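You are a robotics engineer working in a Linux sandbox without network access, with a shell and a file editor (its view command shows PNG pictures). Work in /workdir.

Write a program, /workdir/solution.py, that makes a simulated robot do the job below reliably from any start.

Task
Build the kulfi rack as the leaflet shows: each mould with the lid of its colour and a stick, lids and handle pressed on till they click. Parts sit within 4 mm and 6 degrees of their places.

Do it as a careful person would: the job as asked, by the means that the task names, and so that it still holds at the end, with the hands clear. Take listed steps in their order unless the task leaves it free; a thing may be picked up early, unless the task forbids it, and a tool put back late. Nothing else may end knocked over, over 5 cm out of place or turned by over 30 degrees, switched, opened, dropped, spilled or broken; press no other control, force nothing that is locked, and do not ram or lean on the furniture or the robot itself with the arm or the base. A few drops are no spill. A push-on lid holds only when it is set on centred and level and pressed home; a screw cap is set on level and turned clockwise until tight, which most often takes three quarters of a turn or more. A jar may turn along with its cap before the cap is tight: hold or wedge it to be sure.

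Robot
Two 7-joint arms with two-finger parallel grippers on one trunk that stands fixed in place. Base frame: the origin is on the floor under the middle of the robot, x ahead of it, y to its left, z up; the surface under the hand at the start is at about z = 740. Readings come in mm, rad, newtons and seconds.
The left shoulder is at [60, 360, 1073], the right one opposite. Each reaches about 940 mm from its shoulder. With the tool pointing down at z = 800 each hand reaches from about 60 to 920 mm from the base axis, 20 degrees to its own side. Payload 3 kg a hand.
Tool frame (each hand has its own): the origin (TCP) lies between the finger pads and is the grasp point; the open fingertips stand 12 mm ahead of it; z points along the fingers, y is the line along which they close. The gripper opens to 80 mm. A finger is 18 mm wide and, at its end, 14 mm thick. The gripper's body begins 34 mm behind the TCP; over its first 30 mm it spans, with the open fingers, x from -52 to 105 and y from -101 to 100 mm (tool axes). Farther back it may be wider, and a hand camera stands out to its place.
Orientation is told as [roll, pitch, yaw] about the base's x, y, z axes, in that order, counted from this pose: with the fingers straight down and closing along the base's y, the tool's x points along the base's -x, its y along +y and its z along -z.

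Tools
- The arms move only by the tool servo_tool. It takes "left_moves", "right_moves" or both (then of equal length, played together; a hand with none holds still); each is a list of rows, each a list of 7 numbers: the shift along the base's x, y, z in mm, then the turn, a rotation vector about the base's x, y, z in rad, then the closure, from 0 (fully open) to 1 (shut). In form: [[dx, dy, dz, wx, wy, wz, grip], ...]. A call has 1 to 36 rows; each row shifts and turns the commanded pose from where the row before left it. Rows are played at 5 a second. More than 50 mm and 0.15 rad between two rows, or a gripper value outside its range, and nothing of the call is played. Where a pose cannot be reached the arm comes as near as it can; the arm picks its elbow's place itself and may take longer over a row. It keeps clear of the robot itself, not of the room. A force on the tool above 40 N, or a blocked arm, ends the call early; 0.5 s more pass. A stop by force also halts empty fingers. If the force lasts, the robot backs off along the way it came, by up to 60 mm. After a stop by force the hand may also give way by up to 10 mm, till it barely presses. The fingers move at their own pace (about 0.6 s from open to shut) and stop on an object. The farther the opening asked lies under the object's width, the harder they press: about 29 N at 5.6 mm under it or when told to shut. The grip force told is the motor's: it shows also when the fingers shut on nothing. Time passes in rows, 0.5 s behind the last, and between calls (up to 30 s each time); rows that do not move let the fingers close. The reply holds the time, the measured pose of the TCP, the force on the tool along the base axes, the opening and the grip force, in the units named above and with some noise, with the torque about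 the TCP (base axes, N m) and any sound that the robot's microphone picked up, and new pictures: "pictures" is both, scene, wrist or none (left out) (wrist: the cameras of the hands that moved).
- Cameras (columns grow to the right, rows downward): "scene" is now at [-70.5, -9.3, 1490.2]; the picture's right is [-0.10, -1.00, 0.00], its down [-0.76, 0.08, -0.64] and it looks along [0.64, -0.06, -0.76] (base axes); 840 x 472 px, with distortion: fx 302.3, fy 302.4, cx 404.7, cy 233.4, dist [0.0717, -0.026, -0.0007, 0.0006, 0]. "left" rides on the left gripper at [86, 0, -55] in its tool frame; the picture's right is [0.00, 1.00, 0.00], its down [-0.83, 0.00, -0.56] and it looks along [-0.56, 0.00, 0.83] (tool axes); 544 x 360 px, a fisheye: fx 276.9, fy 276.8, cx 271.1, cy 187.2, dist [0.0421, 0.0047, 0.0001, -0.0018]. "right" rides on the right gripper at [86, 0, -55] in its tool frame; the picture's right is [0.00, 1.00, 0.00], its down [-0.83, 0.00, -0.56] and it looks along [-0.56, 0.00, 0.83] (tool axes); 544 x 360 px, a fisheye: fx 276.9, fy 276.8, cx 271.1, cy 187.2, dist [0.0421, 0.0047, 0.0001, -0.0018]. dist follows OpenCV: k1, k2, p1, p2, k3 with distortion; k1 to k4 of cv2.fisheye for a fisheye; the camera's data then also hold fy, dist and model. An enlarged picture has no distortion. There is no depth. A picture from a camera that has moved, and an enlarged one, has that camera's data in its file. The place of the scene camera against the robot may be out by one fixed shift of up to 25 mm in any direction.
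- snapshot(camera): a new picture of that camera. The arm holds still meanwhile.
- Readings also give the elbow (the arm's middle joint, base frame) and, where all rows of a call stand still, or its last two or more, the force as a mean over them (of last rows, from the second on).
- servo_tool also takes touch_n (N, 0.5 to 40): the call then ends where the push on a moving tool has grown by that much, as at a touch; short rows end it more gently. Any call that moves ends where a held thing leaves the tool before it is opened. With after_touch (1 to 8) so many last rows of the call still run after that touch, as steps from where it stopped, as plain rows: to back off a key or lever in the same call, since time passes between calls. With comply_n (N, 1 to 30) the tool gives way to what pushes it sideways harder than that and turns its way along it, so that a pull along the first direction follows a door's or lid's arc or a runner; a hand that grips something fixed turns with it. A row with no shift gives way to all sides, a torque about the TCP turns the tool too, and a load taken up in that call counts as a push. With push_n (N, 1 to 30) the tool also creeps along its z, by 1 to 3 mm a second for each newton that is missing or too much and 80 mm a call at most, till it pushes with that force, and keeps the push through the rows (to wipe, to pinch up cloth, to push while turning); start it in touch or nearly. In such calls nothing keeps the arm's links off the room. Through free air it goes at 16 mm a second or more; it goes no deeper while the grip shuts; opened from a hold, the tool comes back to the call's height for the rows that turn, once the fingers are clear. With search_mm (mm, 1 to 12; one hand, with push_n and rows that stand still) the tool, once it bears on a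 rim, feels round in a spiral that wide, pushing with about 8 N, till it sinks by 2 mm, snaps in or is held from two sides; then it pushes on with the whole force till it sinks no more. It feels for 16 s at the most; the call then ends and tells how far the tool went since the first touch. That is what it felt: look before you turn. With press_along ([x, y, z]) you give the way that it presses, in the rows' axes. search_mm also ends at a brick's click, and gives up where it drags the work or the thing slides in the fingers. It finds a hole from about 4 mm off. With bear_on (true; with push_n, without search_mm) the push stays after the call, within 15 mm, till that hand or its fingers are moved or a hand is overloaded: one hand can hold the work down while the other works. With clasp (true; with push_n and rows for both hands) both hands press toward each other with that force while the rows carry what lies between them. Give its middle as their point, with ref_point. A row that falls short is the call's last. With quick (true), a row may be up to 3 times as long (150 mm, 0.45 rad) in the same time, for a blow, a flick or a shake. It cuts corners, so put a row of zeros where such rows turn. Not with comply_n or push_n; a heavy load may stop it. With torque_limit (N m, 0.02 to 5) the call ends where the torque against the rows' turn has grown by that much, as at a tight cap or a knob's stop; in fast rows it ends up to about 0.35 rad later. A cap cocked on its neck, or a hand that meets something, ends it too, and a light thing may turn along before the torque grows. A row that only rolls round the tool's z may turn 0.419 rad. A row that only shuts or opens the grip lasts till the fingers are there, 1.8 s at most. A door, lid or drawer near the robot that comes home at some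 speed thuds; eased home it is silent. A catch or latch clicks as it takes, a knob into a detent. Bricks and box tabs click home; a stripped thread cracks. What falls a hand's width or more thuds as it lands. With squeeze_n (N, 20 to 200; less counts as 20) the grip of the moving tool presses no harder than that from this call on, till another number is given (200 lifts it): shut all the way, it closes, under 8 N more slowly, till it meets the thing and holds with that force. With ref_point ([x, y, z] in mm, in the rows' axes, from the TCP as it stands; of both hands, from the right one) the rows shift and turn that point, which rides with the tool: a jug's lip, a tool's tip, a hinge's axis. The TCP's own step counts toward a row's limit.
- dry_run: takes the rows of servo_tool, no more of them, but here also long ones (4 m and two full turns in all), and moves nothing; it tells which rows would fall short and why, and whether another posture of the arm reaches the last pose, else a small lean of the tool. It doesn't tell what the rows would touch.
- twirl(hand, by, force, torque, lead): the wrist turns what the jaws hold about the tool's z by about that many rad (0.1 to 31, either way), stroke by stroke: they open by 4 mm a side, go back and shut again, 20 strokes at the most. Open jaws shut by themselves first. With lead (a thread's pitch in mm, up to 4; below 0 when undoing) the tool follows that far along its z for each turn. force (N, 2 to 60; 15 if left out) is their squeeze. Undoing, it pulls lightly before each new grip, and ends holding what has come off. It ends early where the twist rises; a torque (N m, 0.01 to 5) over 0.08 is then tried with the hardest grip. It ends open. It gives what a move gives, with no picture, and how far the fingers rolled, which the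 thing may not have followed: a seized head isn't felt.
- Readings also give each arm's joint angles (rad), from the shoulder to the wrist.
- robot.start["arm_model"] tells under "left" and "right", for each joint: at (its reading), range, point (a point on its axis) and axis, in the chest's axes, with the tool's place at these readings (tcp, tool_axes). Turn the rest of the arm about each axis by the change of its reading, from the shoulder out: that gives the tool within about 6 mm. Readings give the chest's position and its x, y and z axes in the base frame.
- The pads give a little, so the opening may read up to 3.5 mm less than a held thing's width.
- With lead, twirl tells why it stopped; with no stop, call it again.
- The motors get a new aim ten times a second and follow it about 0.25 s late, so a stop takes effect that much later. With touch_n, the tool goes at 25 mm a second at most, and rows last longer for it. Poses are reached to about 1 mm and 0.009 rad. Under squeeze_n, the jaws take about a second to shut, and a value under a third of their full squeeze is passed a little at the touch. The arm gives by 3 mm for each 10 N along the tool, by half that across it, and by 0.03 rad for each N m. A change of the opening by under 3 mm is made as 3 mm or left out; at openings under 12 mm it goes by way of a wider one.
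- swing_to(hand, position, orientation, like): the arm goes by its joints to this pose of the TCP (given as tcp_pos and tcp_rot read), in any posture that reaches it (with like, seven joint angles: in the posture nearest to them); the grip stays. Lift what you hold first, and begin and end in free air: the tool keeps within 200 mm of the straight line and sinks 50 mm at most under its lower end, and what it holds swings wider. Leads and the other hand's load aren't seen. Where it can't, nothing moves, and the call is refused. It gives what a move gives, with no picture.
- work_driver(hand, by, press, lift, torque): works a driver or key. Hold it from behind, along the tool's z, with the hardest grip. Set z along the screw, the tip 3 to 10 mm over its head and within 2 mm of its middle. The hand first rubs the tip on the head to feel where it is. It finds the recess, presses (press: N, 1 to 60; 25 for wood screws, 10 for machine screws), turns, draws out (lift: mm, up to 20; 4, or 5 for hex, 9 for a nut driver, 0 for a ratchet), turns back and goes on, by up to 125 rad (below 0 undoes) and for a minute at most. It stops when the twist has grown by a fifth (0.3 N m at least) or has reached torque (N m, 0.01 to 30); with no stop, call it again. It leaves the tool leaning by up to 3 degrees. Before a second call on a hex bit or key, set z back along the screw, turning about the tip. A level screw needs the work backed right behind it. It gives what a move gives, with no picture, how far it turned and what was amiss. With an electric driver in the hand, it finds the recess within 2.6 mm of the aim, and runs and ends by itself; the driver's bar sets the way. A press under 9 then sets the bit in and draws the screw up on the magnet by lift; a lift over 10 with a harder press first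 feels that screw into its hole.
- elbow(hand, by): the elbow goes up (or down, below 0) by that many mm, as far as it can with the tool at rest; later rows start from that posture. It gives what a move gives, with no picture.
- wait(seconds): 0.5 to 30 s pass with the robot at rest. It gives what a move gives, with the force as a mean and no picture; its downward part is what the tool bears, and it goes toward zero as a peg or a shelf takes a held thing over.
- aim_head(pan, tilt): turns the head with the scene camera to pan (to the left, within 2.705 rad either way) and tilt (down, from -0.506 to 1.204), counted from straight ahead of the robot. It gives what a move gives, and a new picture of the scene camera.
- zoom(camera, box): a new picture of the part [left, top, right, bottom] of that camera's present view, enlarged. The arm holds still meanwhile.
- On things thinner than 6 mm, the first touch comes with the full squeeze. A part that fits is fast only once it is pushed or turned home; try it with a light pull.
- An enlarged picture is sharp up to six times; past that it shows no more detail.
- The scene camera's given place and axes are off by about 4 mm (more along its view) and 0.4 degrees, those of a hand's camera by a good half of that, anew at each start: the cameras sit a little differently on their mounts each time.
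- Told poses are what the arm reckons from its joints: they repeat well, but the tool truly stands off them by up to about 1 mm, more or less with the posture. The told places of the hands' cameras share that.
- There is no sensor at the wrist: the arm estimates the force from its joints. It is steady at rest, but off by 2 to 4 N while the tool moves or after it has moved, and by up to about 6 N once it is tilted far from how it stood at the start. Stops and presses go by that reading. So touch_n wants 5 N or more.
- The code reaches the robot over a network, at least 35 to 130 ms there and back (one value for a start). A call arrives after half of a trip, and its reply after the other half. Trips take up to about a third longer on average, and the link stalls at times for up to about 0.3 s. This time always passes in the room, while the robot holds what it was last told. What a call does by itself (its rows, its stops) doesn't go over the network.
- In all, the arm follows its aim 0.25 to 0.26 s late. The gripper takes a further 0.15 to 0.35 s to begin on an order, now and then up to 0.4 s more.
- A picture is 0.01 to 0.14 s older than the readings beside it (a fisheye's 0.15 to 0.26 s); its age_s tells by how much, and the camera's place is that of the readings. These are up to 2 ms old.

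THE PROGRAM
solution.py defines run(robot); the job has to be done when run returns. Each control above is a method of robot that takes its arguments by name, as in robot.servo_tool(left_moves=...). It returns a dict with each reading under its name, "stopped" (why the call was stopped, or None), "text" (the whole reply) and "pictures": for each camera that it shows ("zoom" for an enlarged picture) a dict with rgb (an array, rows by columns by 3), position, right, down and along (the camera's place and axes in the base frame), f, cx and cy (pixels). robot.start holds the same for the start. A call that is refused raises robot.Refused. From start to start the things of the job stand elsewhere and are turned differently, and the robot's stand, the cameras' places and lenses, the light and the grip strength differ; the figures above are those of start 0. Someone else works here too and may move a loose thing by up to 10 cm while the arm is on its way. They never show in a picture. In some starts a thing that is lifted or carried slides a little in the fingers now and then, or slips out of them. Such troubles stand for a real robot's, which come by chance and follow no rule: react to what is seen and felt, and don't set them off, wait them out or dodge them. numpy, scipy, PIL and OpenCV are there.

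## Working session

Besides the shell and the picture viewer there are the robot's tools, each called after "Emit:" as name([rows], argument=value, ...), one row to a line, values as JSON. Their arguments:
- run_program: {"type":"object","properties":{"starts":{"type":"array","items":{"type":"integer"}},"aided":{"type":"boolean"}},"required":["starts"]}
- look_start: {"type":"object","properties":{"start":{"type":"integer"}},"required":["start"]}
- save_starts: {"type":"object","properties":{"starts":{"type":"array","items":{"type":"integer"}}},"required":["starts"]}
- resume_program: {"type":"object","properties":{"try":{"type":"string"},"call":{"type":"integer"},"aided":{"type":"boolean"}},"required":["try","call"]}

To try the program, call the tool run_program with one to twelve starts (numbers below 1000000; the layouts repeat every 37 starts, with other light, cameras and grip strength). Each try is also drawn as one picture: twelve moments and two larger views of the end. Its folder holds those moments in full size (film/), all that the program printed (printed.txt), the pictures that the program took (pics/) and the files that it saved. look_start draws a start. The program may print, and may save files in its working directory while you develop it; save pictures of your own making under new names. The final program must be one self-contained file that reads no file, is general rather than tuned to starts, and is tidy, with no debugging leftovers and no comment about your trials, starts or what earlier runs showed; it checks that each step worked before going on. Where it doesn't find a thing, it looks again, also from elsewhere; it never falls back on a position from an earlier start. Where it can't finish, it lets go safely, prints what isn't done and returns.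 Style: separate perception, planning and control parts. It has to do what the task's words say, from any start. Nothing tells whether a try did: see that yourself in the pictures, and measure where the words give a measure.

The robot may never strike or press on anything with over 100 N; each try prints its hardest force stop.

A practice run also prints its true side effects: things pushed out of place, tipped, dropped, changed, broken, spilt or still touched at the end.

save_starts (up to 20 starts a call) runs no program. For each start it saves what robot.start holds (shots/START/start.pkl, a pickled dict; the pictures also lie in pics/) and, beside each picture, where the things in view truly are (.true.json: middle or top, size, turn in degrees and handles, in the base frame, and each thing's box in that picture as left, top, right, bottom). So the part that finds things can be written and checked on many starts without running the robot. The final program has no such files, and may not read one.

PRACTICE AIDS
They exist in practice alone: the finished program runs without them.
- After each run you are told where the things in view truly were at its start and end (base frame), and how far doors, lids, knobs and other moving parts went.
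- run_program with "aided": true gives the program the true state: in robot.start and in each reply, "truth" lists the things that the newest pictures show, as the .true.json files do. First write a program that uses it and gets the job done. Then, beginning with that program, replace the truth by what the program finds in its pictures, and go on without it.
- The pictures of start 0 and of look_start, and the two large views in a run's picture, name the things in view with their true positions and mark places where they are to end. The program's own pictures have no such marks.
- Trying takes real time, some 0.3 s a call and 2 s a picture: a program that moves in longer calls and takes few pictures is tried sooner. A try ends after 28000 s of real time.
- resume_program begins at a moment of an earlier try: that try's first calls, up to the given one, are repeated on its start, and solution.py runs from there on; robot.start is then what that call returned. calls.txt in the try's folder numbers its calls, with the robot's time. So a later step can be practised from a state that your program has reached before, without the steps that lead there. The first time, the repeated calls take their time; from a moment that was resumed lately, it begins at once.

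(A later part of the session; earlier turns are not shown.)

```bash
cd /workdir && wc -l src/*.py && cat src/a_geometry.py
```

```text
   398 src/a_geometry.py
   303 src/b_fit.py
   260 src/c_find.py
   430 src/d_plan.py
   285 src/e_control.py
   260 src/f_watch.py
   309 src/g_job.py
  2245 total
"""Builds the kulfi rack: posts, deck, moulds, lids, sticks and handle, in the leaflet's order.

The file has these parts: geometry (shapes of the parts and of the hand), perception (finding and
measuring parts in pictures), planning (choosing arm, grip and way), control (moving the arms),
keeping track of the things (where to look, and when) and the job itself.
Lengths are in mm and angles in rad; poses are 4 x 4 matrices.
"""
import contextlib
import copy
import heapq
import itertools
from collections import Counter
from dataclasses import dataclass, replace

import cv2
import numpy as np
from scipy import ndimage
from scipy.optimize import least_squares
from scipy.spatial import ConvexHull, cKDTree
from scipy.spatial.transform import Rotation

# ======================================================================================
# Geometry
# ======================================================================================

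TABLE = 740.0
UP = np.array([0.0, 0.0, 1.0])
DEG = np.pi / 180


def make_pose(position=(0, 0, 0), turn=(0, 0, 0)):
    """The pose with this position and this rotation vector."""
    pose = np.eye(4)
    pose[:3, :3] = Rotation.from_rotvec(turn).as_matrix()
    pose[:3, 3] = position
    return pose


def upright(x, y, z, yaw=0.0):
    return make_pose((x, y, z), (0, 0, yaw))


def shifted(pose, shift):
    return make_pose(shift) @ pose


def raised(pose, height):
    return shifted(pose, height * UP)


def facing_away(pose):
    """The pose of a symmetric long part in which its y points away from the robot."""
    return pose if pose[:2, 1] @ pose[:2, 3] > 0 else pose @ upright(0, 0, 0, np.pi)


def carry(pose, points):
    """Points given in the frame of a pose, as seen from outside."""
    return np.asarray(points, float) @ pose[:3, :3].T + pose[:3, 3]


def inside_frame(pose, points):
    """Points given from outside, as seen in the frame of a pose."""
    return (np.asarray(points, float) - pose[:3, 3]) @ pose[:3, :3]


def yaw_of(pose):
    return np.arctan2(pose[1, 0], pose[0, 0])


def lean_of(pose):
    return np.arccos(np.clip(pose[2, 2], -1, 1))


def wrap(angle):
    return (angle + np.pi) % (2 * np.pi) - np.pi


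def unit(vectors):
    return vectors / (np.linalg.norm(vectors, axis=-1, keepdims=True) + 1e-9)


def dot(first, second):
    return (first * second).sum(-1)


def spread(xs, ys, zs):
    return np.array(list(itertools.product(xs, ys, zs)), float)


def circle(radius, z, spacing, centre=(0, 0)):
    """Points and tangents round a level circle."""
    a = np.linspace(0, 2 * np.pi, max(14, int(2 * np.pi * radius / spacing)), endpoint=False)
    points = np.c_[centre[0] + radius * np.cos(a), centre[1] + radius * np.sin(a), a * 0 + z]
    return points, np.c_[-np.sin(a), np.cos(a), a * 0]


def segment(start, end, spacing):
    """Points and tangents along a straight line, without its ends."""
    start, along = np.asarray(start, float), np.subtract(end, start)
    count = max(2, int(np.linalg.norm(along) / spacing))
    steps = (np.arange(count)[:, None] + 0.5) / count
    return start + steps * along, np.tile(unit(along), (count, 1))


class Lathe:
    """A solid of revolution. Wall and bore are lists of (z, radius); rims show as edges."""

    def __init__(self, wall, rims=(), bore=None, at=(0, 0, 0), turn=(0, 0, 0), outline=True):
        self.wall, self.rims, self.outline = np.array(wall, float), rims, outline
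        self.bore = None if bore is None else np.array(bore, float)
        self.pose = make_pose(at, turn)

    def curves(self, eye, spacing):
        found = [circle(r, z, spacing) for z, r in self.rims]
        bearing, distance = np.arctan2(eye[1], eye[0]), np.hypot(eye[0], eye[1]) + 1e-6
        for (z0, r0), (z1, r1) in zip(self.wall, self.wall[1:]):
            if not self.outline or z1 - z0 < 4:
                continue
            cosine = (r0 + (r1 - r0) * (eye[2] - z0) / (z1 - z0)) / distance
            if abs(cosine) < 0.95:
                for a in bearing + np.array([-1, 1]) * np.arccos(cosine):
                    c, s = np.cos(a), np.sin(a)
                    found.append(segment((r0 * c, r0 * s, z0), (r1 * c, r1 * s, z1), spacing))
        return found

    def contains(self, points):
        radius, z = np.hypot(points[..., 0], points[..., 1]), points[..., 2]
        within = (z > self.wall[0, 0] + 0.1) & (z < self.wall[-1, 0] - 0.1)
        within &= radius < np.interp(z, *self.wall.T) - 0.1
        if self.bore is not None:
            within &= radius > np.interp(z, *self.bore.T) + 0.1
        return within

    def balls(self):
        low, high = self.wall[0, 0], self.wall[-1, 0]
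        levels = np.linspace(low + 1, high - 1, int((high - low) / 9) + 2)
        found = []
        for z, r in zip(levels, np.interp(levels, *self.wall.T)):
            if r < 5:
                found.append([[0, 0, z, r]])
            else:
                ring = circle(r - 1, z, 9)[0][::1 if r > 10 else 2]
                found.append(np.c_[ring, np.ones(len(ring))])
        return np.vstack(found)


class Plate:
    """A flat box from z = 0 up. Holes are (x, radius) along its middle line."""

    def __init__(self, size, corner=0, holes=(), at=(0, 0, 0), turn=(0, 0, 0), underside=True):
        self.half, self.top = np.array(size[:2]) / 2, size[2]
        self.levels = (0, self.top) if underside else (self.top,)
        self.corner, self.holes, self.pose = corner, holes, make_pose(at, turn)

    def curves(self, eye, spacing):
        (a, b), c = self.half, self.corner
        found = []
        for z in self.levels:
            found += [circle(r, z, spacing, (x, 0)) for x, r in self.holes]
            for s in (-1, 1):
                found.append(segment((c - a, s * b, z), (a - c, s * b, z), 2 * spacing))
                found.append(segment((s * a, c - b, z), (s * a, b - c, z), spacing))
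        return found

    def contains(self, points):
        x, y, z = np.moveaxis(points, -1, 0)
        within = (abs(x) < self.half[0] - 0.1) & (abs(y) < self.half[1] - 0.1)
        within &= (z > 0.1) & (z < self.top - 0.1)
        for centre, radius in self.holes:
            within &= np.hypot(x - centre, y) > radius + 0.1
        return within

    def balls(self):
        spacing = np.clip(self.half[1] / 8, 9, 30)
        x, y = np.meshgrid(*[np.linspace(-h, h, int(2 * h / spacing) + 2) for h in self.half])
        top = np.c_[x.ravel(), y.ravel(), np.full(x.size, self.top - 0.5)]
        return np.c_[top, np.full(x.size, 0.5)][self.contains(top * (0.99, 0.99, 1))]


class Shape:
    """A part made of solids. Its edges are sampled at the given spacing."""

    def __init__(self, solids, spacing):
        self.solids, self.spacing = solids, spacing
        clouds = [(solid.pose, solid.balls()) for solid in solids]
        self.balls = np.vstack([np.c_[carry(pose, b[:, :3]), b[:, 3]] for pose, b in clouds])
        self.middle = (self.balls[:, :3].min(0) + self.balls[:, :3].max(0)) / 2
        self.radius = np.linalg.norm(self.balls[:, :3] - self.middle, axis=1).max() + 5
        self.round = len(solids) == 1 and isinstance(solids[0], Lathe)

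    def edges(self, eye):
        """Points and tangents of the edges as seen from the eye, hidden ones included."""
        points, tangents = [], []
        for solid in self.solids:
            for along, tangent in solid.curves(inside_frame(solid.pose, eye), self.spacing):
                points.append(carry(solid.pose, along))
                tangents.append(tangent @ solid.pose[:3, :3].T)
        return np.vstack(points), np.vstack(tangents)

    def contains(self, points):
        return np.any([s.contains(inside_frame(s.pose, points)) for s in self.solids], axis=0)


PIN_PLACES = (-122.0, 122.0)
MOULD_PLACES = {"orange": -81.0, "green": -27.0, "pink": 27.0, "purple": 81.0}
POST_STANDS = spread((-36, 36), [0], [8])
STICK_STANDS = spread((-54, -18, 18, 54), [40], [8])
DECK_STAND, HANDLE_STAND = (0, 0, 20), (0, 45.5, 9)
BAR_HEIGHT = 103.5
LEAFLET_LEAN = 29 * DEG

BASE = Shape(
    [Plate((275.7, 83.8, 9), corner=14, at=(0, 0, 0.8))]
    + [Lathe([(10, 11), (26.2, 11)], [(26.2, 11), (26.2, 7.8), (24.5, 6.4)], at=(x, 0, 0),
             bore=[(24.5, 6.4), (26.2, 7.8)]) for x in PIN_PLACES], 2.5)
POST = Shape([Lathe([(0, 4.8), (1.5, 6), (17, 6), (17.01, 8.9), (48.2, 8.9), (48.21, 4), (64, 4),
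                     (68, 1.5)], [(1.2, 5.7), (17, 8.9), (48.2, 8.9)])], 1.5)
DECK = Shape([Plate((272.3, 54, 4.7), at=(0, 0, 0.3), holes=[(x, 4.8) for x in PIN_PLACES]
                    + [(x, 19.5) for x in MOULD_PLACES.values()])], 3)
MOULD = Shape([Lathe(
    [(0, 14.2), (58.2, 18.9), (58.3, 19.55), (75.1, 21), (75.2, 20.3), (85.2, 21.05)],
    [(0.7, 14.25), (58.3, 19.55), (75.1, 21), (85.2, 21.05), (85.2, 20.15), (77.7, 20.1)],
    bore=[(77.2, -1), (77.3, 20.15), (85.2, 20.15)])], 2.5)
LID = Shape([Lathe([(0, 24), (11, 24), (11.01, 7.5), (19, 7.5)],
                   [(0, 24), (11, 24), (19, 7.5), (17, 3)], bore=[(17, 3), (19, 5)])], 2)
STICK = Shape([Lathe([(0, 2.5), (125, 2.5)], [(0, 2.5), (125, 2.5)])], 3)
HANDLE = Shape(
    [Lathe([(0, 8.9), (22, 8.9), (22.01, 3), (92, 3)], [(0, 8.9), (22, 8.9)], at=(x, 0, 0))
     for x in PIN_PLACES]
    + [Lathe([(0, 7.8), (42, 7.8), (45, 5.8), (45.01, 3), (115, 3)], [(45, 5.8), (45, 3.05)],
             at=(0, 0, BAR_HEIGHT), turn=(0, side * np.pi / 2, 0)) for side in (-1, 1)], 2.5)
HOLDER = Shape(
    [Plate((150, 76, 8), corner=8, at=(0, 19, 0))]
    + [Lathe([(0, 8), (35, 8)], [(35, 8)], at=stand) for stand in STICK_STANDS]
    + [Lathe([(0, 10), (10, 10)], [(10, 10)], at=stand) for stand in POST_STANDS], 3)
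TRAY = Shape(
    [Plate((278, 90, 8), corner=6, at=(0, 18, 0))]
    + [Plate((8, 58, 12), at=(x, 1, 8)) for x in (-54, 54)]
    + [Lathe([(8, 4), (21, 4)], [(21, 4)], at=(x, HANDLE_STAND[1], 0)) for x in PIN_PLACES], 3)
LEAFLET = Shape([Plate((420, 300, 8), turn=(np.pi / 2 - LEAFLET_LEAN, 0, 0), underside=False,
                       at=carry(make_pose(turn=(-LEAFLET_LEAN, 0, 0)), (0, 8, 150)))], 8)
LEAFLET_PROP = Shape([Plate((420, 265, 2), at=(0, 165, 131), turn=(-1.43, 0, 0))], 50)
WALL = Shape([Plate((1600, 560, 2), at=(0, 0, 280), turn=(np.pi / 2, 0, 0))], 50)


@dataclass(eq=False)
class Thing:
    """Something on the table, with the pose where it was last seen.

    The carrier is the thing that it sits in. If it is missing, lost_at tells where to look first.
    """
    name: str
    shape: Shape
    pose: np.ndarray
    colour: str = ""
    carrier: "Thing" = None
    lost_at: np.ndarray = None

    @property
    def middle(self):
        return carry(self.pose, self.shape.middle)

    @property
    def points(self):
        return carry(self.pose, self.shape.balls[:, :3])

    @property
    def lost(self):
        return self.lost_at is not None or (self.carrier is not None and self.carrier.lost)

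    @property
    def is_loose(self):
        """Whether it stands by itself and belongs to what may be moved."""
        return self.carrier is None and self.shape not in (TRAY, LEAFLET, LEAFLET_PROP, WALL)

    def miss(self):
        """Takes note that it is not where it was; what it sits in may have been moved."""
        for thing in filter(None, (self, self.carrier)):
            thing.lost_at = thing.middle

    def is_at(self, pose):
        """Whether this pose is its own, as nearly as a picture tells."""
        off = carry(pose, self.shape.middle) - self.middle
        axes = abs(dot(pose[:3, :3].T, self.pose[:3, :3].T))[[2] if self.shape.round else [0, 2]]
        return np.hypot(*off[:2]) < 7.5 and abs(off[2]) < 4.5 and axes.min() > np.cos(6 * DEG)

    def balls(self):
        return np.c_[self.points, self.shape.balls[:, 3]]

    def contains(self, points):
        near = np.linalg.norm(points - self.middle, axis=-1) < self.shape.radius
        near[near] = self.shape.contains(inside_frame(self.pose, points[near]))
        return near


class World:
    """The things on the table, and the part of the table that belongs to the job."""

    def __init__(self):
        self.things = []
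        self.borders = None

    def add(self, *fields, **more):
        self.things.append(Thing(*fields, **more))
        return self.things[-1]

    def all_of(self, shape, colour=""):
        return [thing for thing in self.things if thing.shape is shape and thing.colour == colour]

    def others(self, *left_out):
        return [thing for thing in self.things if thing not in left_out]

    def riders(self, carrier):
        return [thing for thing in self.things if thing.carrier is carrier]

    def blockers(self, *left_out):
        """The things that may hide something from a camera."""
        return [thing for thing in self.others(*left_out)
                if not thing.lost and thing.shape not in (WALL, LEAFLET_PROP)]

    def loose_near(self, places, *left_out):
        return [thing for thing in self.others(*left_out) if thing.is_loose
                and np.linalg.norm((thing.middle - places)[:, :2], axis=1).min() < 110]

    def assembly(self, carrier):
        """A thing and all that sits in it, as one thing."""
        if not self.riders(carrier):
            return carrier
        solids = list(carrier.shape.solids)
        for rider in self.riders(carrier):
            for solid in map(copy.copy, rider.shape.solids if rider.lost_at is None else ()):
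                solid.pose = np.linalg.inv(carrier.pose) @ rider.pose @ solid.pose
                solids.append(solid)
        return replace(carrier, shape=Shape(solids, carrier.shape.spacing))

    def move(self, thing, pose):
        """Takes note of where a thing was seen; what sits in it goes along."""
        for rider in self.riders(thing):
            rider.pose = pose @ np.linalg.inv(thing.pose) @ rider.pose
        thing.pose, thing.lost_at = pose, None

    def shift(self, by):
        for thing in self.things:
            thing.pose = shifted(thing.pose, by)
        self.borders[:, 2] -= self.borders[:, :2] @ by[:2]

    def mark_out(self):
        """Takes the ground that the job's things stand on as the place where it may work."""
        points = np.vstack([thing.points for thing in self.blockers()])
        self.borders = ConvexHull(points[points[:, 2] < TABLE + 30, :2]).equations

    def overhang(self, points):
        """How far each point lies outside that place."""
        return (points[..., :2] @ self.borders[:, :2].T + self.borders[:, 2]).max(-1)

    def grid(self, centre, spacing):
        """Points all over that place and round it, the nearest to the centre first."""
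        steps = spacing * np.arange(-5, 6)
        points = spread(steps, steps, [0]) + centre
        points = points[self.overhang(points) < 0.7 * spacing]
        return points[np.argsort(np.linalg.norm(points - centre, axis=1))]


# The hand as boxes in the tool frame, each given by two corners.
HAND_BODY = np.array([
    [(-22, -102, -104), (22, 102, -35)], [(-32, -50, -104), (32, 50, -60)],
    [(-53, -18, -86), (-20, 18, -44)], [(20, -18, -90), (111, 18, -46)],
    [(-30, -88, -145), (30, 88, -104)], [(-48, -48, -290), (48, 48, -104)]], float)


def finger_boxes(gap):
    inner = gap / 2
    one = np.array([[(-9, inner, -8), (9, inner + 15, 12)],
                    [(-10, inner + 1, -36), (10, inner + 26, -8)]])
    other = one.copy()
    other[:, :, 1] = -one[:, ::-1, 1]
    return np.vstack([one, other])


def box_distance(boxes, points):
    """Distance of each point from the nearest box; below zero inside."""
    over = abs(points[..., None, :] - boxes.mean(1)) - (boxes[:, 1] - boxes[:, 0]) / 2
    return (np.linalg.norm(np.maximum(over, 0), axis=-1) + np.minimum(over.max(-1), 0)).min(-1)


@dataclass
class Fingers:
    """The fingers of a hand, as something that hides parts from a camera."""
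    pose: np.ndarray
    gap: float

    def contains(self, points):
        near = np.linalg.norm(points - self.pose[:3, 3], axis=-1) < 80
        local = inside_frame(self.pose, points[near])
        near[near] = box_distance(finger_boxes(self.gap), local) < 0
        return near
```

```bash
cd /workdir && cat src/b_fit.py
```

```text
# ======================================================================================
# Perception: measuring a part by its edges
# ======================================================================================

# Colours as (middle and half width of the hue in degrees), saturation range, value range.
PAINTS = {
    "orange": ((30, 16), (0.64, 2), (0.3, 2)), "green": ((103, 52), (0.26, 2), (0.18, 2)),
    "pink": ((347, 24), (0.17, 0.66), (0.35, 2)), "purple": ((285, 36), (0.2, 2), (0.15, 2)),
    "red": ((2, 13), (0.58, 2), (0.25, 2)), "pale": ((0, 999), (-1, 0.27), (0.36, 2)),
    "black": ((0, 999), (-1, 2), (-1, 0.25)), "straw": ((38, 22), (0.25, 0.75), (0.25, 2))}
DIRECTIONS = 12
RAY_STEPS = np.r_[np.geomspace(0.4, 20, 20), np.arange(24, 330, 4.0)]


class View:
    """A picture, the camera that took it and the fingers before that camera.

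    The correction mends the told pose of the camera.
    """

    def __init__(self, picture, correction=np.eye(4), fingers=()):
        self.picture, self.fingers = picture, fingers
        self.rgb = np.asarray(picture["rgb"], np.float32)
        self.told = make_pose(picture["position"])
        axes = np.array([picture[axis] for axis in ("right", "down", "along")]).T
        self.told[:3, :3] = Rotation.from_matrix(axes).as_matrix()
        self.pose = self.told @ correction
        self._evidence, self._smooth, self._paint = {}, {}, {}

    @property
    def eye(self):
        return self.pose[:3, 3]

    def project(self, points):
        picture, model = self.picture, self.picture.get("model")
        x, y, z = np.moveaxis(inside_frame(self.pose, points), -1, 0)
        z = np.maximum(z, 1.0)
        x, y = x / z, y / z
        if model == "fisheye":
            radius = np.hypot(x, y) + 1e-9
            angle = np.arctan(radius)
            gain = angle * np.polyval([*picture["dist"][::-1], 1], angle ** 2) / radius
            x, y = x * gain, y * gain
        elif model is not None:
            k1, k2, p1, p2, k3 = picture["dist"]
            r2 = np.minimum(x * x + y * y, 3.0)
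            gain = 1 + k1 * r2 + k2 * r2 ** 2 + k3 * r2 ** 3
            x, y = (x * gain + 2 * p1 * x * y + p2 * (r2 + 2 * x * x),
                    y * gain + p1 * (r2 + 2 * y * y) + 2 * p2 * x * y)
        return np.stack([picture["f"] * x + picture["cx"] - 0.5,
                         picture.get("fy", picture["f"]) * y + picture["cy"] - 0.5], -1)

    def shows(self, pixels, border=3):
        height, width = self.rgb.shape[:2]
        return ((pixels >= border) & (pixels < (width - border, height - border))).all(-1)

    def scale(self, points):
        """Pixels per mm at these points."""
        return self.picture["f"] / np.linalg.norm(points - self.eye, axis=-1)

    def rays_from(self, points):
        """Points along the way from each of these points to the camera."""
        lengths = np.linalg.norm(self.eye - points, axis=1, keepdims=True)
        shares = np.minimum(RAY_STEPS[RAY_STEPS < lengths.max()] / lengths, 1)
        return points[:, None] + shares[..., None] * (self.eye - points)[:, None]

    def smooth(self, sigma):
        if sigma not in self._smooth:
            self._smooth[sigma] = cv2.GaussianBlur(self.rgb, (0, 0), sigma)
        return self._smooth[sigma]

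    def paint(self, name):
        """A map, from 0 to 1, of how well each pixel has the named colour."""
        if name not in self._paint:
            hsv = cv2.cvtColor(self.smooth(0.8) / 255, cv2.COLOR_RGB2HSV)
            hue, saturation, value = cv2.split(hsv)
            (middle, width), *bands = PAINTS[name]
            share = np.clip((width - abs((hue - middle + 180) % 360 - 180)) / 8 + 0.5, 0, 1)
            for channel, (low, high) in zip((saturation, value), bands):
                share *= np.clip(np.minimum(channel - low, high - channel) / 0.1 + 0.5, 0, 1)
            if name == "straw":
                share *= self.thin_lines()
            self._paint[name] = share
        return self._paint[name]

    def thin_lines(self):
        """A map, from 0 to 1, of the thin things that are brighter than what lies round them."""
        green = self.smooth(0.8)[..., 1]
        size = 2 * int(5 * self.picture["f"] / (self.eye[2] - TABLE)) + 3
        ground = cv2.morphologyEx(green, cv2.MORPH_OPEN, np.ones((size, size), np.uint8))
        return np.clip(((green + 1) / (ground + 1) - 1.04) / 0.12, 0, 1)

    def evidence(self, shrink):
        """For each direction a map, from 0 to 1, of how clearly an edge faces that way."""
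        if shrink not in self._evidence:
            small = cv2.resize(self.rgb, None, fx=1 / shrink, fy=1 / shrink,
                               interpolation=cv2.INTER_AREA)
            gy, gx = np.gradient(cv2.GaussianBlur(small, (0, 0), 0.8), axis=(0, 1))
            xx, xy, yy = (gx * gx).sum(-1), (gx * gy).sum(-1), (gy * gy).sum(-1)
            maps = []
            for a in np.arange(DIRECTIONS) * np.pi / DIRECTIONS:
                c, s = float(np.cos(a)), float(np.sin(a))
                across = np.maximum(c * c * xx + 2 * c * s * xy + s * s * yy, 0)
                maps.append(across / (across + 6 * (xx + yy - across) + 60))
            self._evidence[shrink] = np.array(maps)
        return self._evidence[shrink]


def visible_edges(view, thing, others):
    """Those edge points of a thing that the view shows, with their normals in the picture."""
    points, tangents = thing.shape.edges(inside_frame(thing.pose, view.eye))
    world = carry(thing.pose, points)
    pixels = view.project(world)
    along = unit(view.project(carry(thing.pose, points + 0.2 * tangents)) - pixels)
    rays = view.rays_from(world)
    seen = view.shows(pixels)
    for blocker in [thing, *others, *view.fingers]:
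        seen[seen] = ~blocker.contains(rays[seen]).any(1)
    return points[seen], along[seen] @ np.array([[0, 1.0], [-1, 0]])


@dataclass
class Matches:
    """Edge points of a shape, and where a view shows an edge next to each of them."""
    view: View
    points: np.ndarray
    normals: np.ndarray
    pixels: np.ndarray
    weights: np.ndarray
    scale: np.ndarray

    def misses(self, pose):
        """How far, in mm, each point lies beside its edge if the shape has this pose."""
        off = self.view.project(carry(pose, self.points)) - self.pixels
        return (off * self.normals).sum(1) / self.scale

    def extent(self, spacing):
        """How many points there are, if those that crowd together in the view count as one."""
        apart = np.linalg.norm(self.pixels[:, None] - self.pixels, axis=-1) / self.scale / spacing
        return np.sum(1 / np.exp(-apart ** 2).sum(1))


def match_edges(view, pose, points, normals, reach):
    """Looks for the nearest clear edge within reach (mm) across each edge point."""
    world = carry(pose, points)
    pixels, scale = view.project(world), view.scale(world)
    span = max(2.5, reach * np.median(scale))
    offsets = np.linspace(-1.5 * span, 1.5 * span, 2 * int(min(3 * span, 24)) + 1)
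    step = offsets[1] - offsets[0]
    image = view.smooth(0.8 if step < 0.9 else 1.5)
    beside = normals[:, ::-1] * (1, -1)
    profiles = 0
    for side in (-1.5, 0, 1.5):
        grid = (pixels + side * beside)[:, None] + offsets[:, None] * normals[:, None]
        profiles += cv2.remap(image, grid.astype(np.float32), None, cv2.INTER_CUBIC,
                              borderMode=cv2.BORDER_REPLICATE) / 3
    slope = np.linalg.norm(np.gradient(profiles, step, axis=1), axis=2)
    before, here, after = slope[:, :-2], slope[:, 1:-1], slope[:, 2:]
    merit = ((here >= before) & (here > after)) * np.sqrt(here)
    merit *= np.exp(-(offsets[1:-1] / span) ** 2)
    best = np.arange(len(points)), merit.argmax(1)
    bend = np.minimum(before[best] - 2 * here[best] + after[best], -1e-6)
    offset = offsets[1:-1][best[1]] + step * np.clip((before[best] - after[best]) / bend / 2, -1, 1)
    weights = (merit[best] > 0) * here[best] ** 2 / (here[best] ** 2 + 3.5 ** 2)
    return Matches(view, points, normals, pixels + offset[:, None] * normals, weights, scale)


def solve(residuals, sigmas, start, tolerance):
    """The parameters that make the residuals small, outliers aside, and stay near zero."""
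    sigmas = np.asarray(sigmas, float)

    def robust(scaled):
        misses, weights = residuals(scaled * sigmas)
        damped = misses / np.sqrt(1 + (misses / tolerance) ** 2)
        return np.r_[weights * damped / 0.7, scaled]

    return least_squares(robust, start / sigmas, method="lm", max_nfev=120).x * sigmas


@dataclass
class Freedom:
    """How a thing may lie off its assumed pose: shifts along and turns about a frame's axes.

    The whole of each range is searched; each sigma tells how far off it is expected to be.
    """
    frame: np.ndarray
    ranges: tuple
    sigmas: tuple

    def move(self, pose, by):
        return self.frame @ make_pose(by[:3], by[3:]) @ np.linalg.inv(self.frame) @ pose


@dataclass
class Fit:
    """A pose for a thing. The quality is the share of its edges that were found there.

    The extent tells how much of the pictures these edges take up.
    """
    pose: np.ndarray
    quality: float = 0.0
    extent: float = 0.0

    @property
    def support(self):
        """How much more edge it explains than chance would."""
        return (self.quality - 0.25) * self.extent


def edge_evidence(view, world, normals, step):
    """For each of many placings of the edge points, the evidence for them in a view."""
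    shrink = max(1, round(0.7 * step * float(view.scale(world[len(world) // 2, 0]))))
    maps = view.evidence(shrink)
    cells = np.rint((view.project(world) + 0.5) / shrink - 0.5).astype(int)
    cells = np.clip(cells, 0, (maps.shape[2] - 1, maps.shape[1] - 1))
    facing = np.rint(np.arctan2(normals[:, 1], normals[:, 0]) / np.pi * DIRECTIONS).astype(int)
    return maps[facing % DIRECTIONS, cells[..., 1], cells[..., 0]]


def scan(views, thing, freedom, edges, count):
    """Tries the whole range of the freedom coarsely; gives the best few offsets, and the step."""
    to_frame = np.linalg.inv(freedom.frame) @ thing.pose
    local = carry(to_frame, np.vstack([points for points, _ in edges]))
    ranges = np.array(freedom.ranges, float)
    levers = np.r_[1, 1, 1, [np.linalg.norm(np.cross(a, local), axis=1).mean() for a in np.eye(3)]]
    step = max(0.8, 1 / min(float(view.scale(thing.middle)) for view in views))
    while np.prod(2 * np.ceil(ranges * levers / step) + 1) > 16000:
        step *= 1.15
    counts = np.ceil(ranges * levers / step).astype(int)
    axes = [np.linspace(-r, r, 2 * n + 1) for r, n in zip(ranges, counts)]
    offsets = np.stack(np.meshgrid(*axes, indexing="ij"), -1).reshape(-1, 6)
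    turns = Rotation.from_rotvec(offsets[:, 3:]).as_matrix().transpose(0, 2, 1)
    some, evidence = slice(None, None, max(1, len(local) // 130)), []
    for view, (points, normals) in zip(views, edges):
        if len(points):
            moved = carry(to_frame, points[some]) @ turns + offsets[:, None, :3]
            evidence.append(edge_evidence(view, carry(freedom.frame, moved), normals[some], step))
    score = np.hstack(evidence).mean(1) - 0.01 * ((offsets / freedom.sigmas) ** 2).sum(1)
    grid = score.reshape(2 * counts + 1)
    peaks = np.flatnonzero(grid == ndimage.maximum_filter(grid, np.where(counts > 0, 5, 1)))
    return offsets[peaks[np.argsort(-score[peaks])[:count]]], step


def refine(views, thing, freedom, others, offset, step):
    """Draws a thing onto the edges near it; gives its offset and the fit."""
    for turn, reach in enumerate((2 * step, 1.4 * step, step, 0.6, 0.5)):
        pose = freedom.move(thing.pose, offset)
        if turn % 2 == 0:
            edges = [visible_edges(view, replace(thing, pose=pose), others) for view in views]
        matches = [match_edges(view, pose, points, normals, reach)
                   for view, (points, normals) in zip(views, edges) if len(points) > 5]
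        if not matches:
            return offset, Fit(pose)
        weights = np.concatenate([match.weights for match in matches])
        tolerance = max(0.5 * reach, 0.7 / np.median(matches[0].scale))

        def residuals(by):
            moved = freedom.move(thing.pose, by)
            return np.concatenate([match.misses(moved) for match in matches]), weights

        offset = solve(residuals, freedom.sigmas, offset, tolerance)
    quality = np.mean(weights * np.exp(-0.5 * (residuals(offset)[0] / tolerance) ** 2))
    extent = sum(match.extent(thing.shape.spacing) for match in matches)
    return offset, Fit(freedom.move(thing.pose, offset), quality, extent)


def measure(views, thing, freedom, others=(), tries=3):
    """Fits a thing to the views, in which the other things may hide some of it."""
    edges = [visible_edges(view, thing, others) for view in views]
    if max(len(points) for points, _ in edges) < 12:
        return Fit(thing.pose)
    starts, step = scan(views, thing, freedom, edges, tries)
    offsets, fits = zip(*[refine(views, thing, freedom, others, start, step) for start in starts])
    doubts = 0.01 * np.sum((np.array(offsets) / freedom.sigmas) ** 2, axis=1)
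    supports = np.array([fit.support for fit in fits]) / max(1, *[fit.extent for fit in fits])
    return fits[np.argmax(supports - doubts)]


def calibrate(sightings, level):
    """The camera correction that makes all sightings of the deck agree, and the deck's pose.

    Each sighting is a view and the deck's pose as measured in it. The deck lies at that level.
    """
    ends = np.array([(x, 0, 5) for x in PIN_PLACES])
    seen = [inside_frame(view.pose, carry(pose, ends)) for view, pose in sightings]
    first = sightings[0][1]

    def unpack(p):
        return (make_pose(p[:3], p[3:6]),
                upright(first[0, 3] + p[6], first[1, 3] + p[7], level, yaw_of(first) + p[8]))

    def residuals(p):
        correction, pose = unpack(p)
        misses = [carry(view.told @ correction, points) - carry(pose, ends)
                  for (view, _), points in zip(sightings, seen)]
        return np.ravel(misses), 1.4

    offset = np.zeros(9)
    for tolerance in (20.0, 1.5):
        offset = solve(residuals, (2, 2, 4, 0.004, 0.004, 0.004, 30, 30, 1), offset, tolerance)
    return unpack(offset)
```

```bash
cd /workdir && cat src/c_find.py
```

```text
# ======================================================================================
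# Perception: finding a part anywhere in a picture
# ======================================================================================

@dataclass(eq=False)
class Stance:
    """A way for a part to rest, and the colours that it then shows.

    Each probe is (points of the part, colour, whether they should have it); no colour means the
    part's own. The part looks the same again after the given turn about the vertical. With no
    turn it is round, and its points are given with x toward the camera.
    """
    rest: np.ndarray
    probes: list
    turn: float = 0.0

    def at(self, height):
        """The same stance on something of this height."""
        return replace(self, rest=raised(self.rest, height))


def resting(shape, turn=(0, 0, 0)):
    """The pose of a shape that is turned so and rests on the table over the origin."""
    thing = Thing("", shape, make_pose(turn=turn))
    balls = thing.balls()
    lowest = (balls[:, 2] - balls[:, 3]).min() if any(turn) else 0
    return shifted(thing.pose, (*-thing.middle[:2], TABLE - lowest))


def on_leaflet(xs, heights):
    return np.array([(x, h * np.sin(LEAFLET_LEAN), h * np.cos(LEAFLET_LEAN))
                     for x in xs for h in heights])


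def handle_tipped(angle):
    return Stance(resting(HANDLE, (angle * DEG, 0, 0)), [
        (spread((-36, -12, 12, 36), [0], [BAR_HEIGHT]), "red", True),
        (np.vstack([spread(PIN_PLACES, [0], (7, 15)), [(0, 0, BAR_HEIGHT)]]), "red", True),
        (spread((-60, 60), [0], [BAR_HEIGHT]), "red", False)], 2 * np.pi if angle else np.pi)


ON_TABLE = upright(0, 0, TABLE)
ON_SIDE = (0, np.pi / 2, 0)

DECK_FLAT = Stance(ON_TABLE, [
    (spread((-108, 0, 108), (-17, 17), [5]), "pale", True),
    (spread(MOULD_PLACES.values(), (-6, 6), [4]), "pale", False),
    (spread((-130, -54, 54, 130), (-19, 19), [5]), "pale", True),
    (np.vstack([spread((-100, 0, 100), (-38, 38), [3]), spread((-148, 148), (-15, 15), [3])]),
     "pale", False)], np.pi)
BASE_FLAT = Stance(ON_TABLE, [
    (spread((-100, 0, 100), (-30, 30), [10]), "pale", True),
    (spread((-128, -81, -27, 27, 81, 128), (-28, 0, 28), [10]), "pale", True),
    (spread((-100, -35, 35, 100), (-53, 53), [8]), "pale", False),
    (spread((-150, 150), (-25, 25), [8]), "pale", False)], np.pi)
HOLDER_FULL = Stance(ON_TABLE, [
    *[(stand + spread([0], [0], (22, 29, 36)), "black", True) for stand in POST_STANDS],
    (spread((-58, -12, 0, 12, 58), (-12, 12), [37]), "black", False)], 2 * np.pi)
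LEAFLET_STANDING = Stance(ON_TABLE, [
    (on_leaflet((-195, -10, 195), [8]), "pale", True),
    (spread((-190, -120, -40, 40, 120, 190), [-14], [0]), "pale", False),
    (on_leaflet((-200, 200), (25, 60, 100, 150, 220)), "pale", True),
    (np.vstack([on_leaflet((-224, 224), [4]), spread((-224, 224), [-8], [0])]), "pale", False)],
    2 * np.pi)
POST_STANDING = Stance(ON_TABLE, [
    (spread([6], (-4, 4), (22, 30, 38)), "black", True),
    (spread([0], (-17, 17), (22, 38)), "black", False)])
POST_LYING = Stance(resting(POST, ON_SIDE), [
    (spread([-3], (-3, 3), (21, 32, 43)), "black", True),
    (spread([0], (-17, 17), (21, 32, 43)), "black", False)], 2 * np.pi)
MOULD_STANDING = Stance(ON_TABLE, [
    (circle(11, 85, 9)[0], "", True),
    (np.array([(19, 0, 70), (16.5, 9.5, 70), (16.5, -9.5, 70)]), "", True),
    (spread([16], (-5, 0, 5), (25, 42)), "", False),
    (np.vstack([spread((-8, 4), (-29, 29), [85]), [(-30, 0, 85)]]), "", False)])
MOULD_LYING = Stance(resting(MOULD, (0, np.pi / 2 - np.arctan(6.7 / 85), 0)), [
    (np.vstack([spread([-19], [0], (61, 69)), spread([-15], (-12, 12), (61, 69))]), "", True),
    (np.vstack([spread([-15], (-6, 0, 6), (8, 22, 36, 50)), [(-20, 0, 80)]]), "pale", True),
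    (spread([0], (-31, 31), (20, 65)), "", False)], 2 * np.pi)
LID_FLAT = Stance(ON_TABLE, [
    (circle(17, 12, 9)[0], "", True),
    (np.vstack([spread((-8, 8), (-31, 31), [6]), [(31, 0, 0), (-31, 0, 12)]]), "", False)])
LID_OVERTURNED = Stance(resting(LID, (np.pi, 0, 0)), [
    (circle(17, 0, 9)[0], "", True),
    (np.vstack([spread((-8, 8), (-31, 31), [6]), [(33, 0, 12), (-31, 0, 0)]]), "", False)])
LID_ON_EDGE = Stance(resting(LID, ON_SIDE), [
    (np.vstack([spread([-12], (-17, 17), [6]), spread([-22], (-7, 7), [6])]), "", True),
    (np.vstack([spread([0], (-33, 33), [6]), spread([0], [0], (-26, 38))]), "", False)], 2 * np.pi)
STICK_LYING = Stance(resting(STICK, ON_SIDE), [
    (spread([0], [0], (8, 62, 117)), "straw", True),
    (spread([0], [0], np.linspace(5, 120, 12)), "straw", True),
    (spread([0], [0], (-16, -9, 134, 141)), "straw", False)], np.pi)
HANDLE_STANDING, HANDLE_LYING = handle_tipped(0), handle_tipped(90)

# The stances in which each shape is looked for; the first is the one that it has at the start.
STANCES = {
    BASE: [BASE_FLAT], HOLDER: [HOLDER_FULL], LEAFLET: [LEAFLET_STANDING], TRAY: [],
    DECK: [DECK_FLAT.at(DECK_STAND[2]), DECK_FLAT],
    POST: [POST_STANDING.at(8), POST_LYING],
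    MOULD: [MOULD_STANDING, MOULD_LYING],
    LID: [LID_FLAT, LID_OVERTURNED, LID_ON_EDGE],
    STICK: [STICK_LYING],
    HANDLE: [HANDLE_STANDING.at(HANDLE_STAND[2]), HANDLE_STANDING.at(40), HANDLE_LYING,
             HANDLE_LYING.at(14), *[handle_tipped(angle).at(4) for angle in (20, 40, 60, 75)]]}


def span_of(thing):
    """How far a thing reaches out sideways from its middle."""
    return np.linalg.norm((thing.points - thing.middle)[:, :2], axis=1).max()


def colour_score(view, stance, colour, x, y, yaw):
    """For each place and turn, how well the colours there match the stance's probes."""
    score, live = np.ones(len(x)), np.arange(len(x))
    for points, paint, wanted in stance.probes:
        cos, sin = np.cos(yaw[live, None]), np.sin(yaw[live, None])
        px, py, pz = carry(stance.rest, points).T
        world = np.stack(np.broadcast_arrays(x[live, None] + cos * px - sin * py,
                                             y[live, None] + sin * px + cos * py, pz), -1)
        pixels = np.rint(view.project(world)).astype(int)
        shown = view.shows(pixels, 0)
        pixels[~shown] = 0
        share = view.paint(paint or colour)[pixels[..., 1], pixels[..., 0]]
        score[live] *= np.where(shown, share if wanted else 1 - share, 0.4 * (not wanted)).mean(1)
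        live = live[score[live] > 0.15]
    return np.where(score > 0.15, score, 0)


def spot(view, thing, stance, centre, radius):
    """Yields the likeliest poses of a thing near the centre, judged by colour alone."""
    span = span_of(replace(thing, pose=stance.rest))
    step = 3.5 if span < 100 else 6.0
    x, y = np.mgrid[-radius:radius:step, -radius:radius:step].reshape(2, -1)
    x, y = np.array([x, y])[:, np.hypot(x, y) < radius] + np.array(centre)[:2, None]
    if stance.turn:
        yaws = np.arange(0, stance.turn, 1.2 * step / span)
        scores = np.array([colour_score(view, stance, thing.colour, x, y, np.full(len(x), yaw))
                           for yaw in yaws])
    else:
        yaws = np.arctan2(view.eye[1] - y, view.eye[0] - x)
        scores = colour_score(view, stance, thing.colour, x, y, yaws)[None]
    turns, places = np.nonzero(scores)
    scores = scores[turns, places]
    x, y, yaws = x[places], y[places], yaws[turns if stance.turn else places]
    while scores.any():
        best = scores.argmax()
        yield scores[best], upright(x[best], y[best], 0, yaws[best]) @ stance.rest
        same = np.hypot(x - x[best], y - y[best]) < 20
        scores[same & (abs(wrap(yaws - yaws[best])) < np.pi / 2)] = 0


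def resting_freedom(thing, reach, height=0.3):
    """Freedom of a thing that rests on something: it may lie off sideways and be turned."""
    spins = thing.shape.round and abs(thing.pose[2, 2]) > 0.98
    turn = 0 if spins else min(reach / span_of(thing), 0.3)
    return Freedom(make_pose(thing.middle), (reach, reach, height * (height > 2), 0, 0, turn),
                   (2 * reach, 2 * reach, height, 0.002, 0.002, 2 * turn + 1e-3))


def standing_freedom(thing, reach, focus=None):
    """The same for a known thing: a stick may lean, and a long part counts most at the focus."""
    if thing.shape is STICK and abs(thing.pose[2, 2]) > 0.9:
        return Freedom(make_pose(thing.middle + 52 * UP), (reach, reach, 0, 0.03, 0.03, 0),
                       (2 * reach, 2 * reach, 0.3, 0.03, 0.03, 1e-3))
    if focus is not None and not thing.shape.round:
        return Freedom(make_pose(focus), (reach, reach, 0, 0, 0, 0.02),
                       (2 * reach, 2 * reach, 0.3, 0.002, 0.002, 0.03))
    return resting_freedom(thing, reach)


def seated_freedom(thing):
    """Freedom of a thing that was just set down, and may stand high or lean."""
    freedom = standing_freedom(thing, 4)
    return replace(freedom, ranges=(4, 4, 4, *freedom.ranges[3:]),
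                   sigmas=(4, 4, 2, 0.03, 0.03, freedom.sigmas[5]))


def held_freedom(tool, slide):
    """Freedom of a thing between the fingers: it may slide and swivel along the pads."""
    return Freedom(tool, np.array((4, 0, 7, 0, 0.12, 0)) * slide,
                   (1.5 * slide ** 2, 0.8, 1.5 * slide ** 2, 0.01 * slide, 0.05 * slide ** 2, 0.01))


def ray_freedom(thing, view):
    """Freedom of a thing whose distance from the camera is told by its size alone."""
    frame = shifted(view.pose, thing.middle - view.eye)
    return Freedom(frame, (4, 4, 35, 0, 0, 0), (20, 20, 60, 0.007, 0.007, 0.02))


def loose_freedom(thing, view):
    """Freedom of a thing that one view has shown, and that may lean or lie on something."""
    ray = unit(view.eye - thing.middle)
    across = unit(np.cross(thing.pose[:3, 2 if thing.shape.round else 0], ray))
    frame = make_pose(thing.middle)
    frame[:3, :3] = np.c_[across, np.cross(ray, across), ray]
    dip = min(16 / thing.shape.radius, 0.4)
    return Freedom(frame, (0, 0, 20, dip, 0.25 * (not thing.shape.round), 0),
                   (8, 8, 25, 0.4, 0.05 if thing.shape.round else 0.4, 0.2))


def hidden_share(view, thing, others):
    """How much of a thing's upper side lies behind other things or outside the view."""
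    top = thing.points[thing.points[:, 2] >= np.median(thing.points[:, 2]) - 0.1][::3]
    rays = view.rays_from(top)
    hidden = [other.contains(rays).any(1) for other in [*others, *view.fingers]]
    return np.any([~view.shows(view.project(top)), *hidden], axis=0).mean()


def is_taken(thing, others):
    """Whether another thing is known to be at this thing's place."""
    return any(np.linalg.norm(other.middle - thing.middle) < 14 for other in others
               if other.shape is thing.shape or other.colour == thing.colour != "")


def find(view, thing, stance, centre, radius, others=(), height=0.3):
    """Where the view may show the thing near the centre, the best fit first."""
    fits = []
    for colours, pose in itertools.islice(spot(view, thing, stance, centre, radius), 25):
        there = replace(thing, pose=pose)
        if len(fits) == 6 or any(fit.quality > 0.9 * colours ** 0.5 for fit in fits):
            break
        if hidden_share(view, there, others) < 0.6 and not is_taken(there, others):
            freedom = resting_freedom(there, 10, height)
            fit = measure([view], there, freedom, others, tries=1 + (stance.turn > 0))
            fits.append(Fit(fit.pose, fit.quality * colours ** 0.5))
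    return best_of(fits)


def best_of(fits):
    return sorted(fits, key=lambda fit: -fit.quality)


def guess(view, thing, stances, centre, radius, others):
    """Where the view may show a missing thing: near its last pose, or in any stance."""
    fits = [measure([view], thing, standing_freedom(thing, reach), others)
            for reach in (12, 110)[:1 + (not thing.shape.round)]]
    fits = [fit for fit in fits if not is_taken(replace(thing, pose=fit.pose), others)]
    for stance in stances:
        fits += find(view, thing, stance, centre, radius, others)
    return best_of(fits)


def confirm(views, thing, others):
    """Fits a guess from the first view to all views: as it was if that holds, else freely."""
    rested = measure(views, thing, resting_freedom(thing, 4), others, tries=1)
    loose = measure(views, thing, loose_freedom(thing, views[0]), others)
    return loose if loose.quality > rested.quality + 0.06 else rested


def wall_distance(view, leaflet):
    """How far behind the leaflet's foot the pale wall stands, judged by the table's back edge."""
    depths = np.arange(190, 300, 5)
    points = carry(leaflet, spread((270, 290, 310), depths, [0]))
    pixels = np.rint(view.project(points)).astype(int)
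    shown = view.shows(pixels, 0)
    pixels[~shown] = 0
    pale = np.where(shown, view.paint("pale")[pixels[:, 1], pixels[:, 0]], 1).reshape(3, -1)
    return depths[np.argmax(pale.mean(0) > 0.5)] + 18
```

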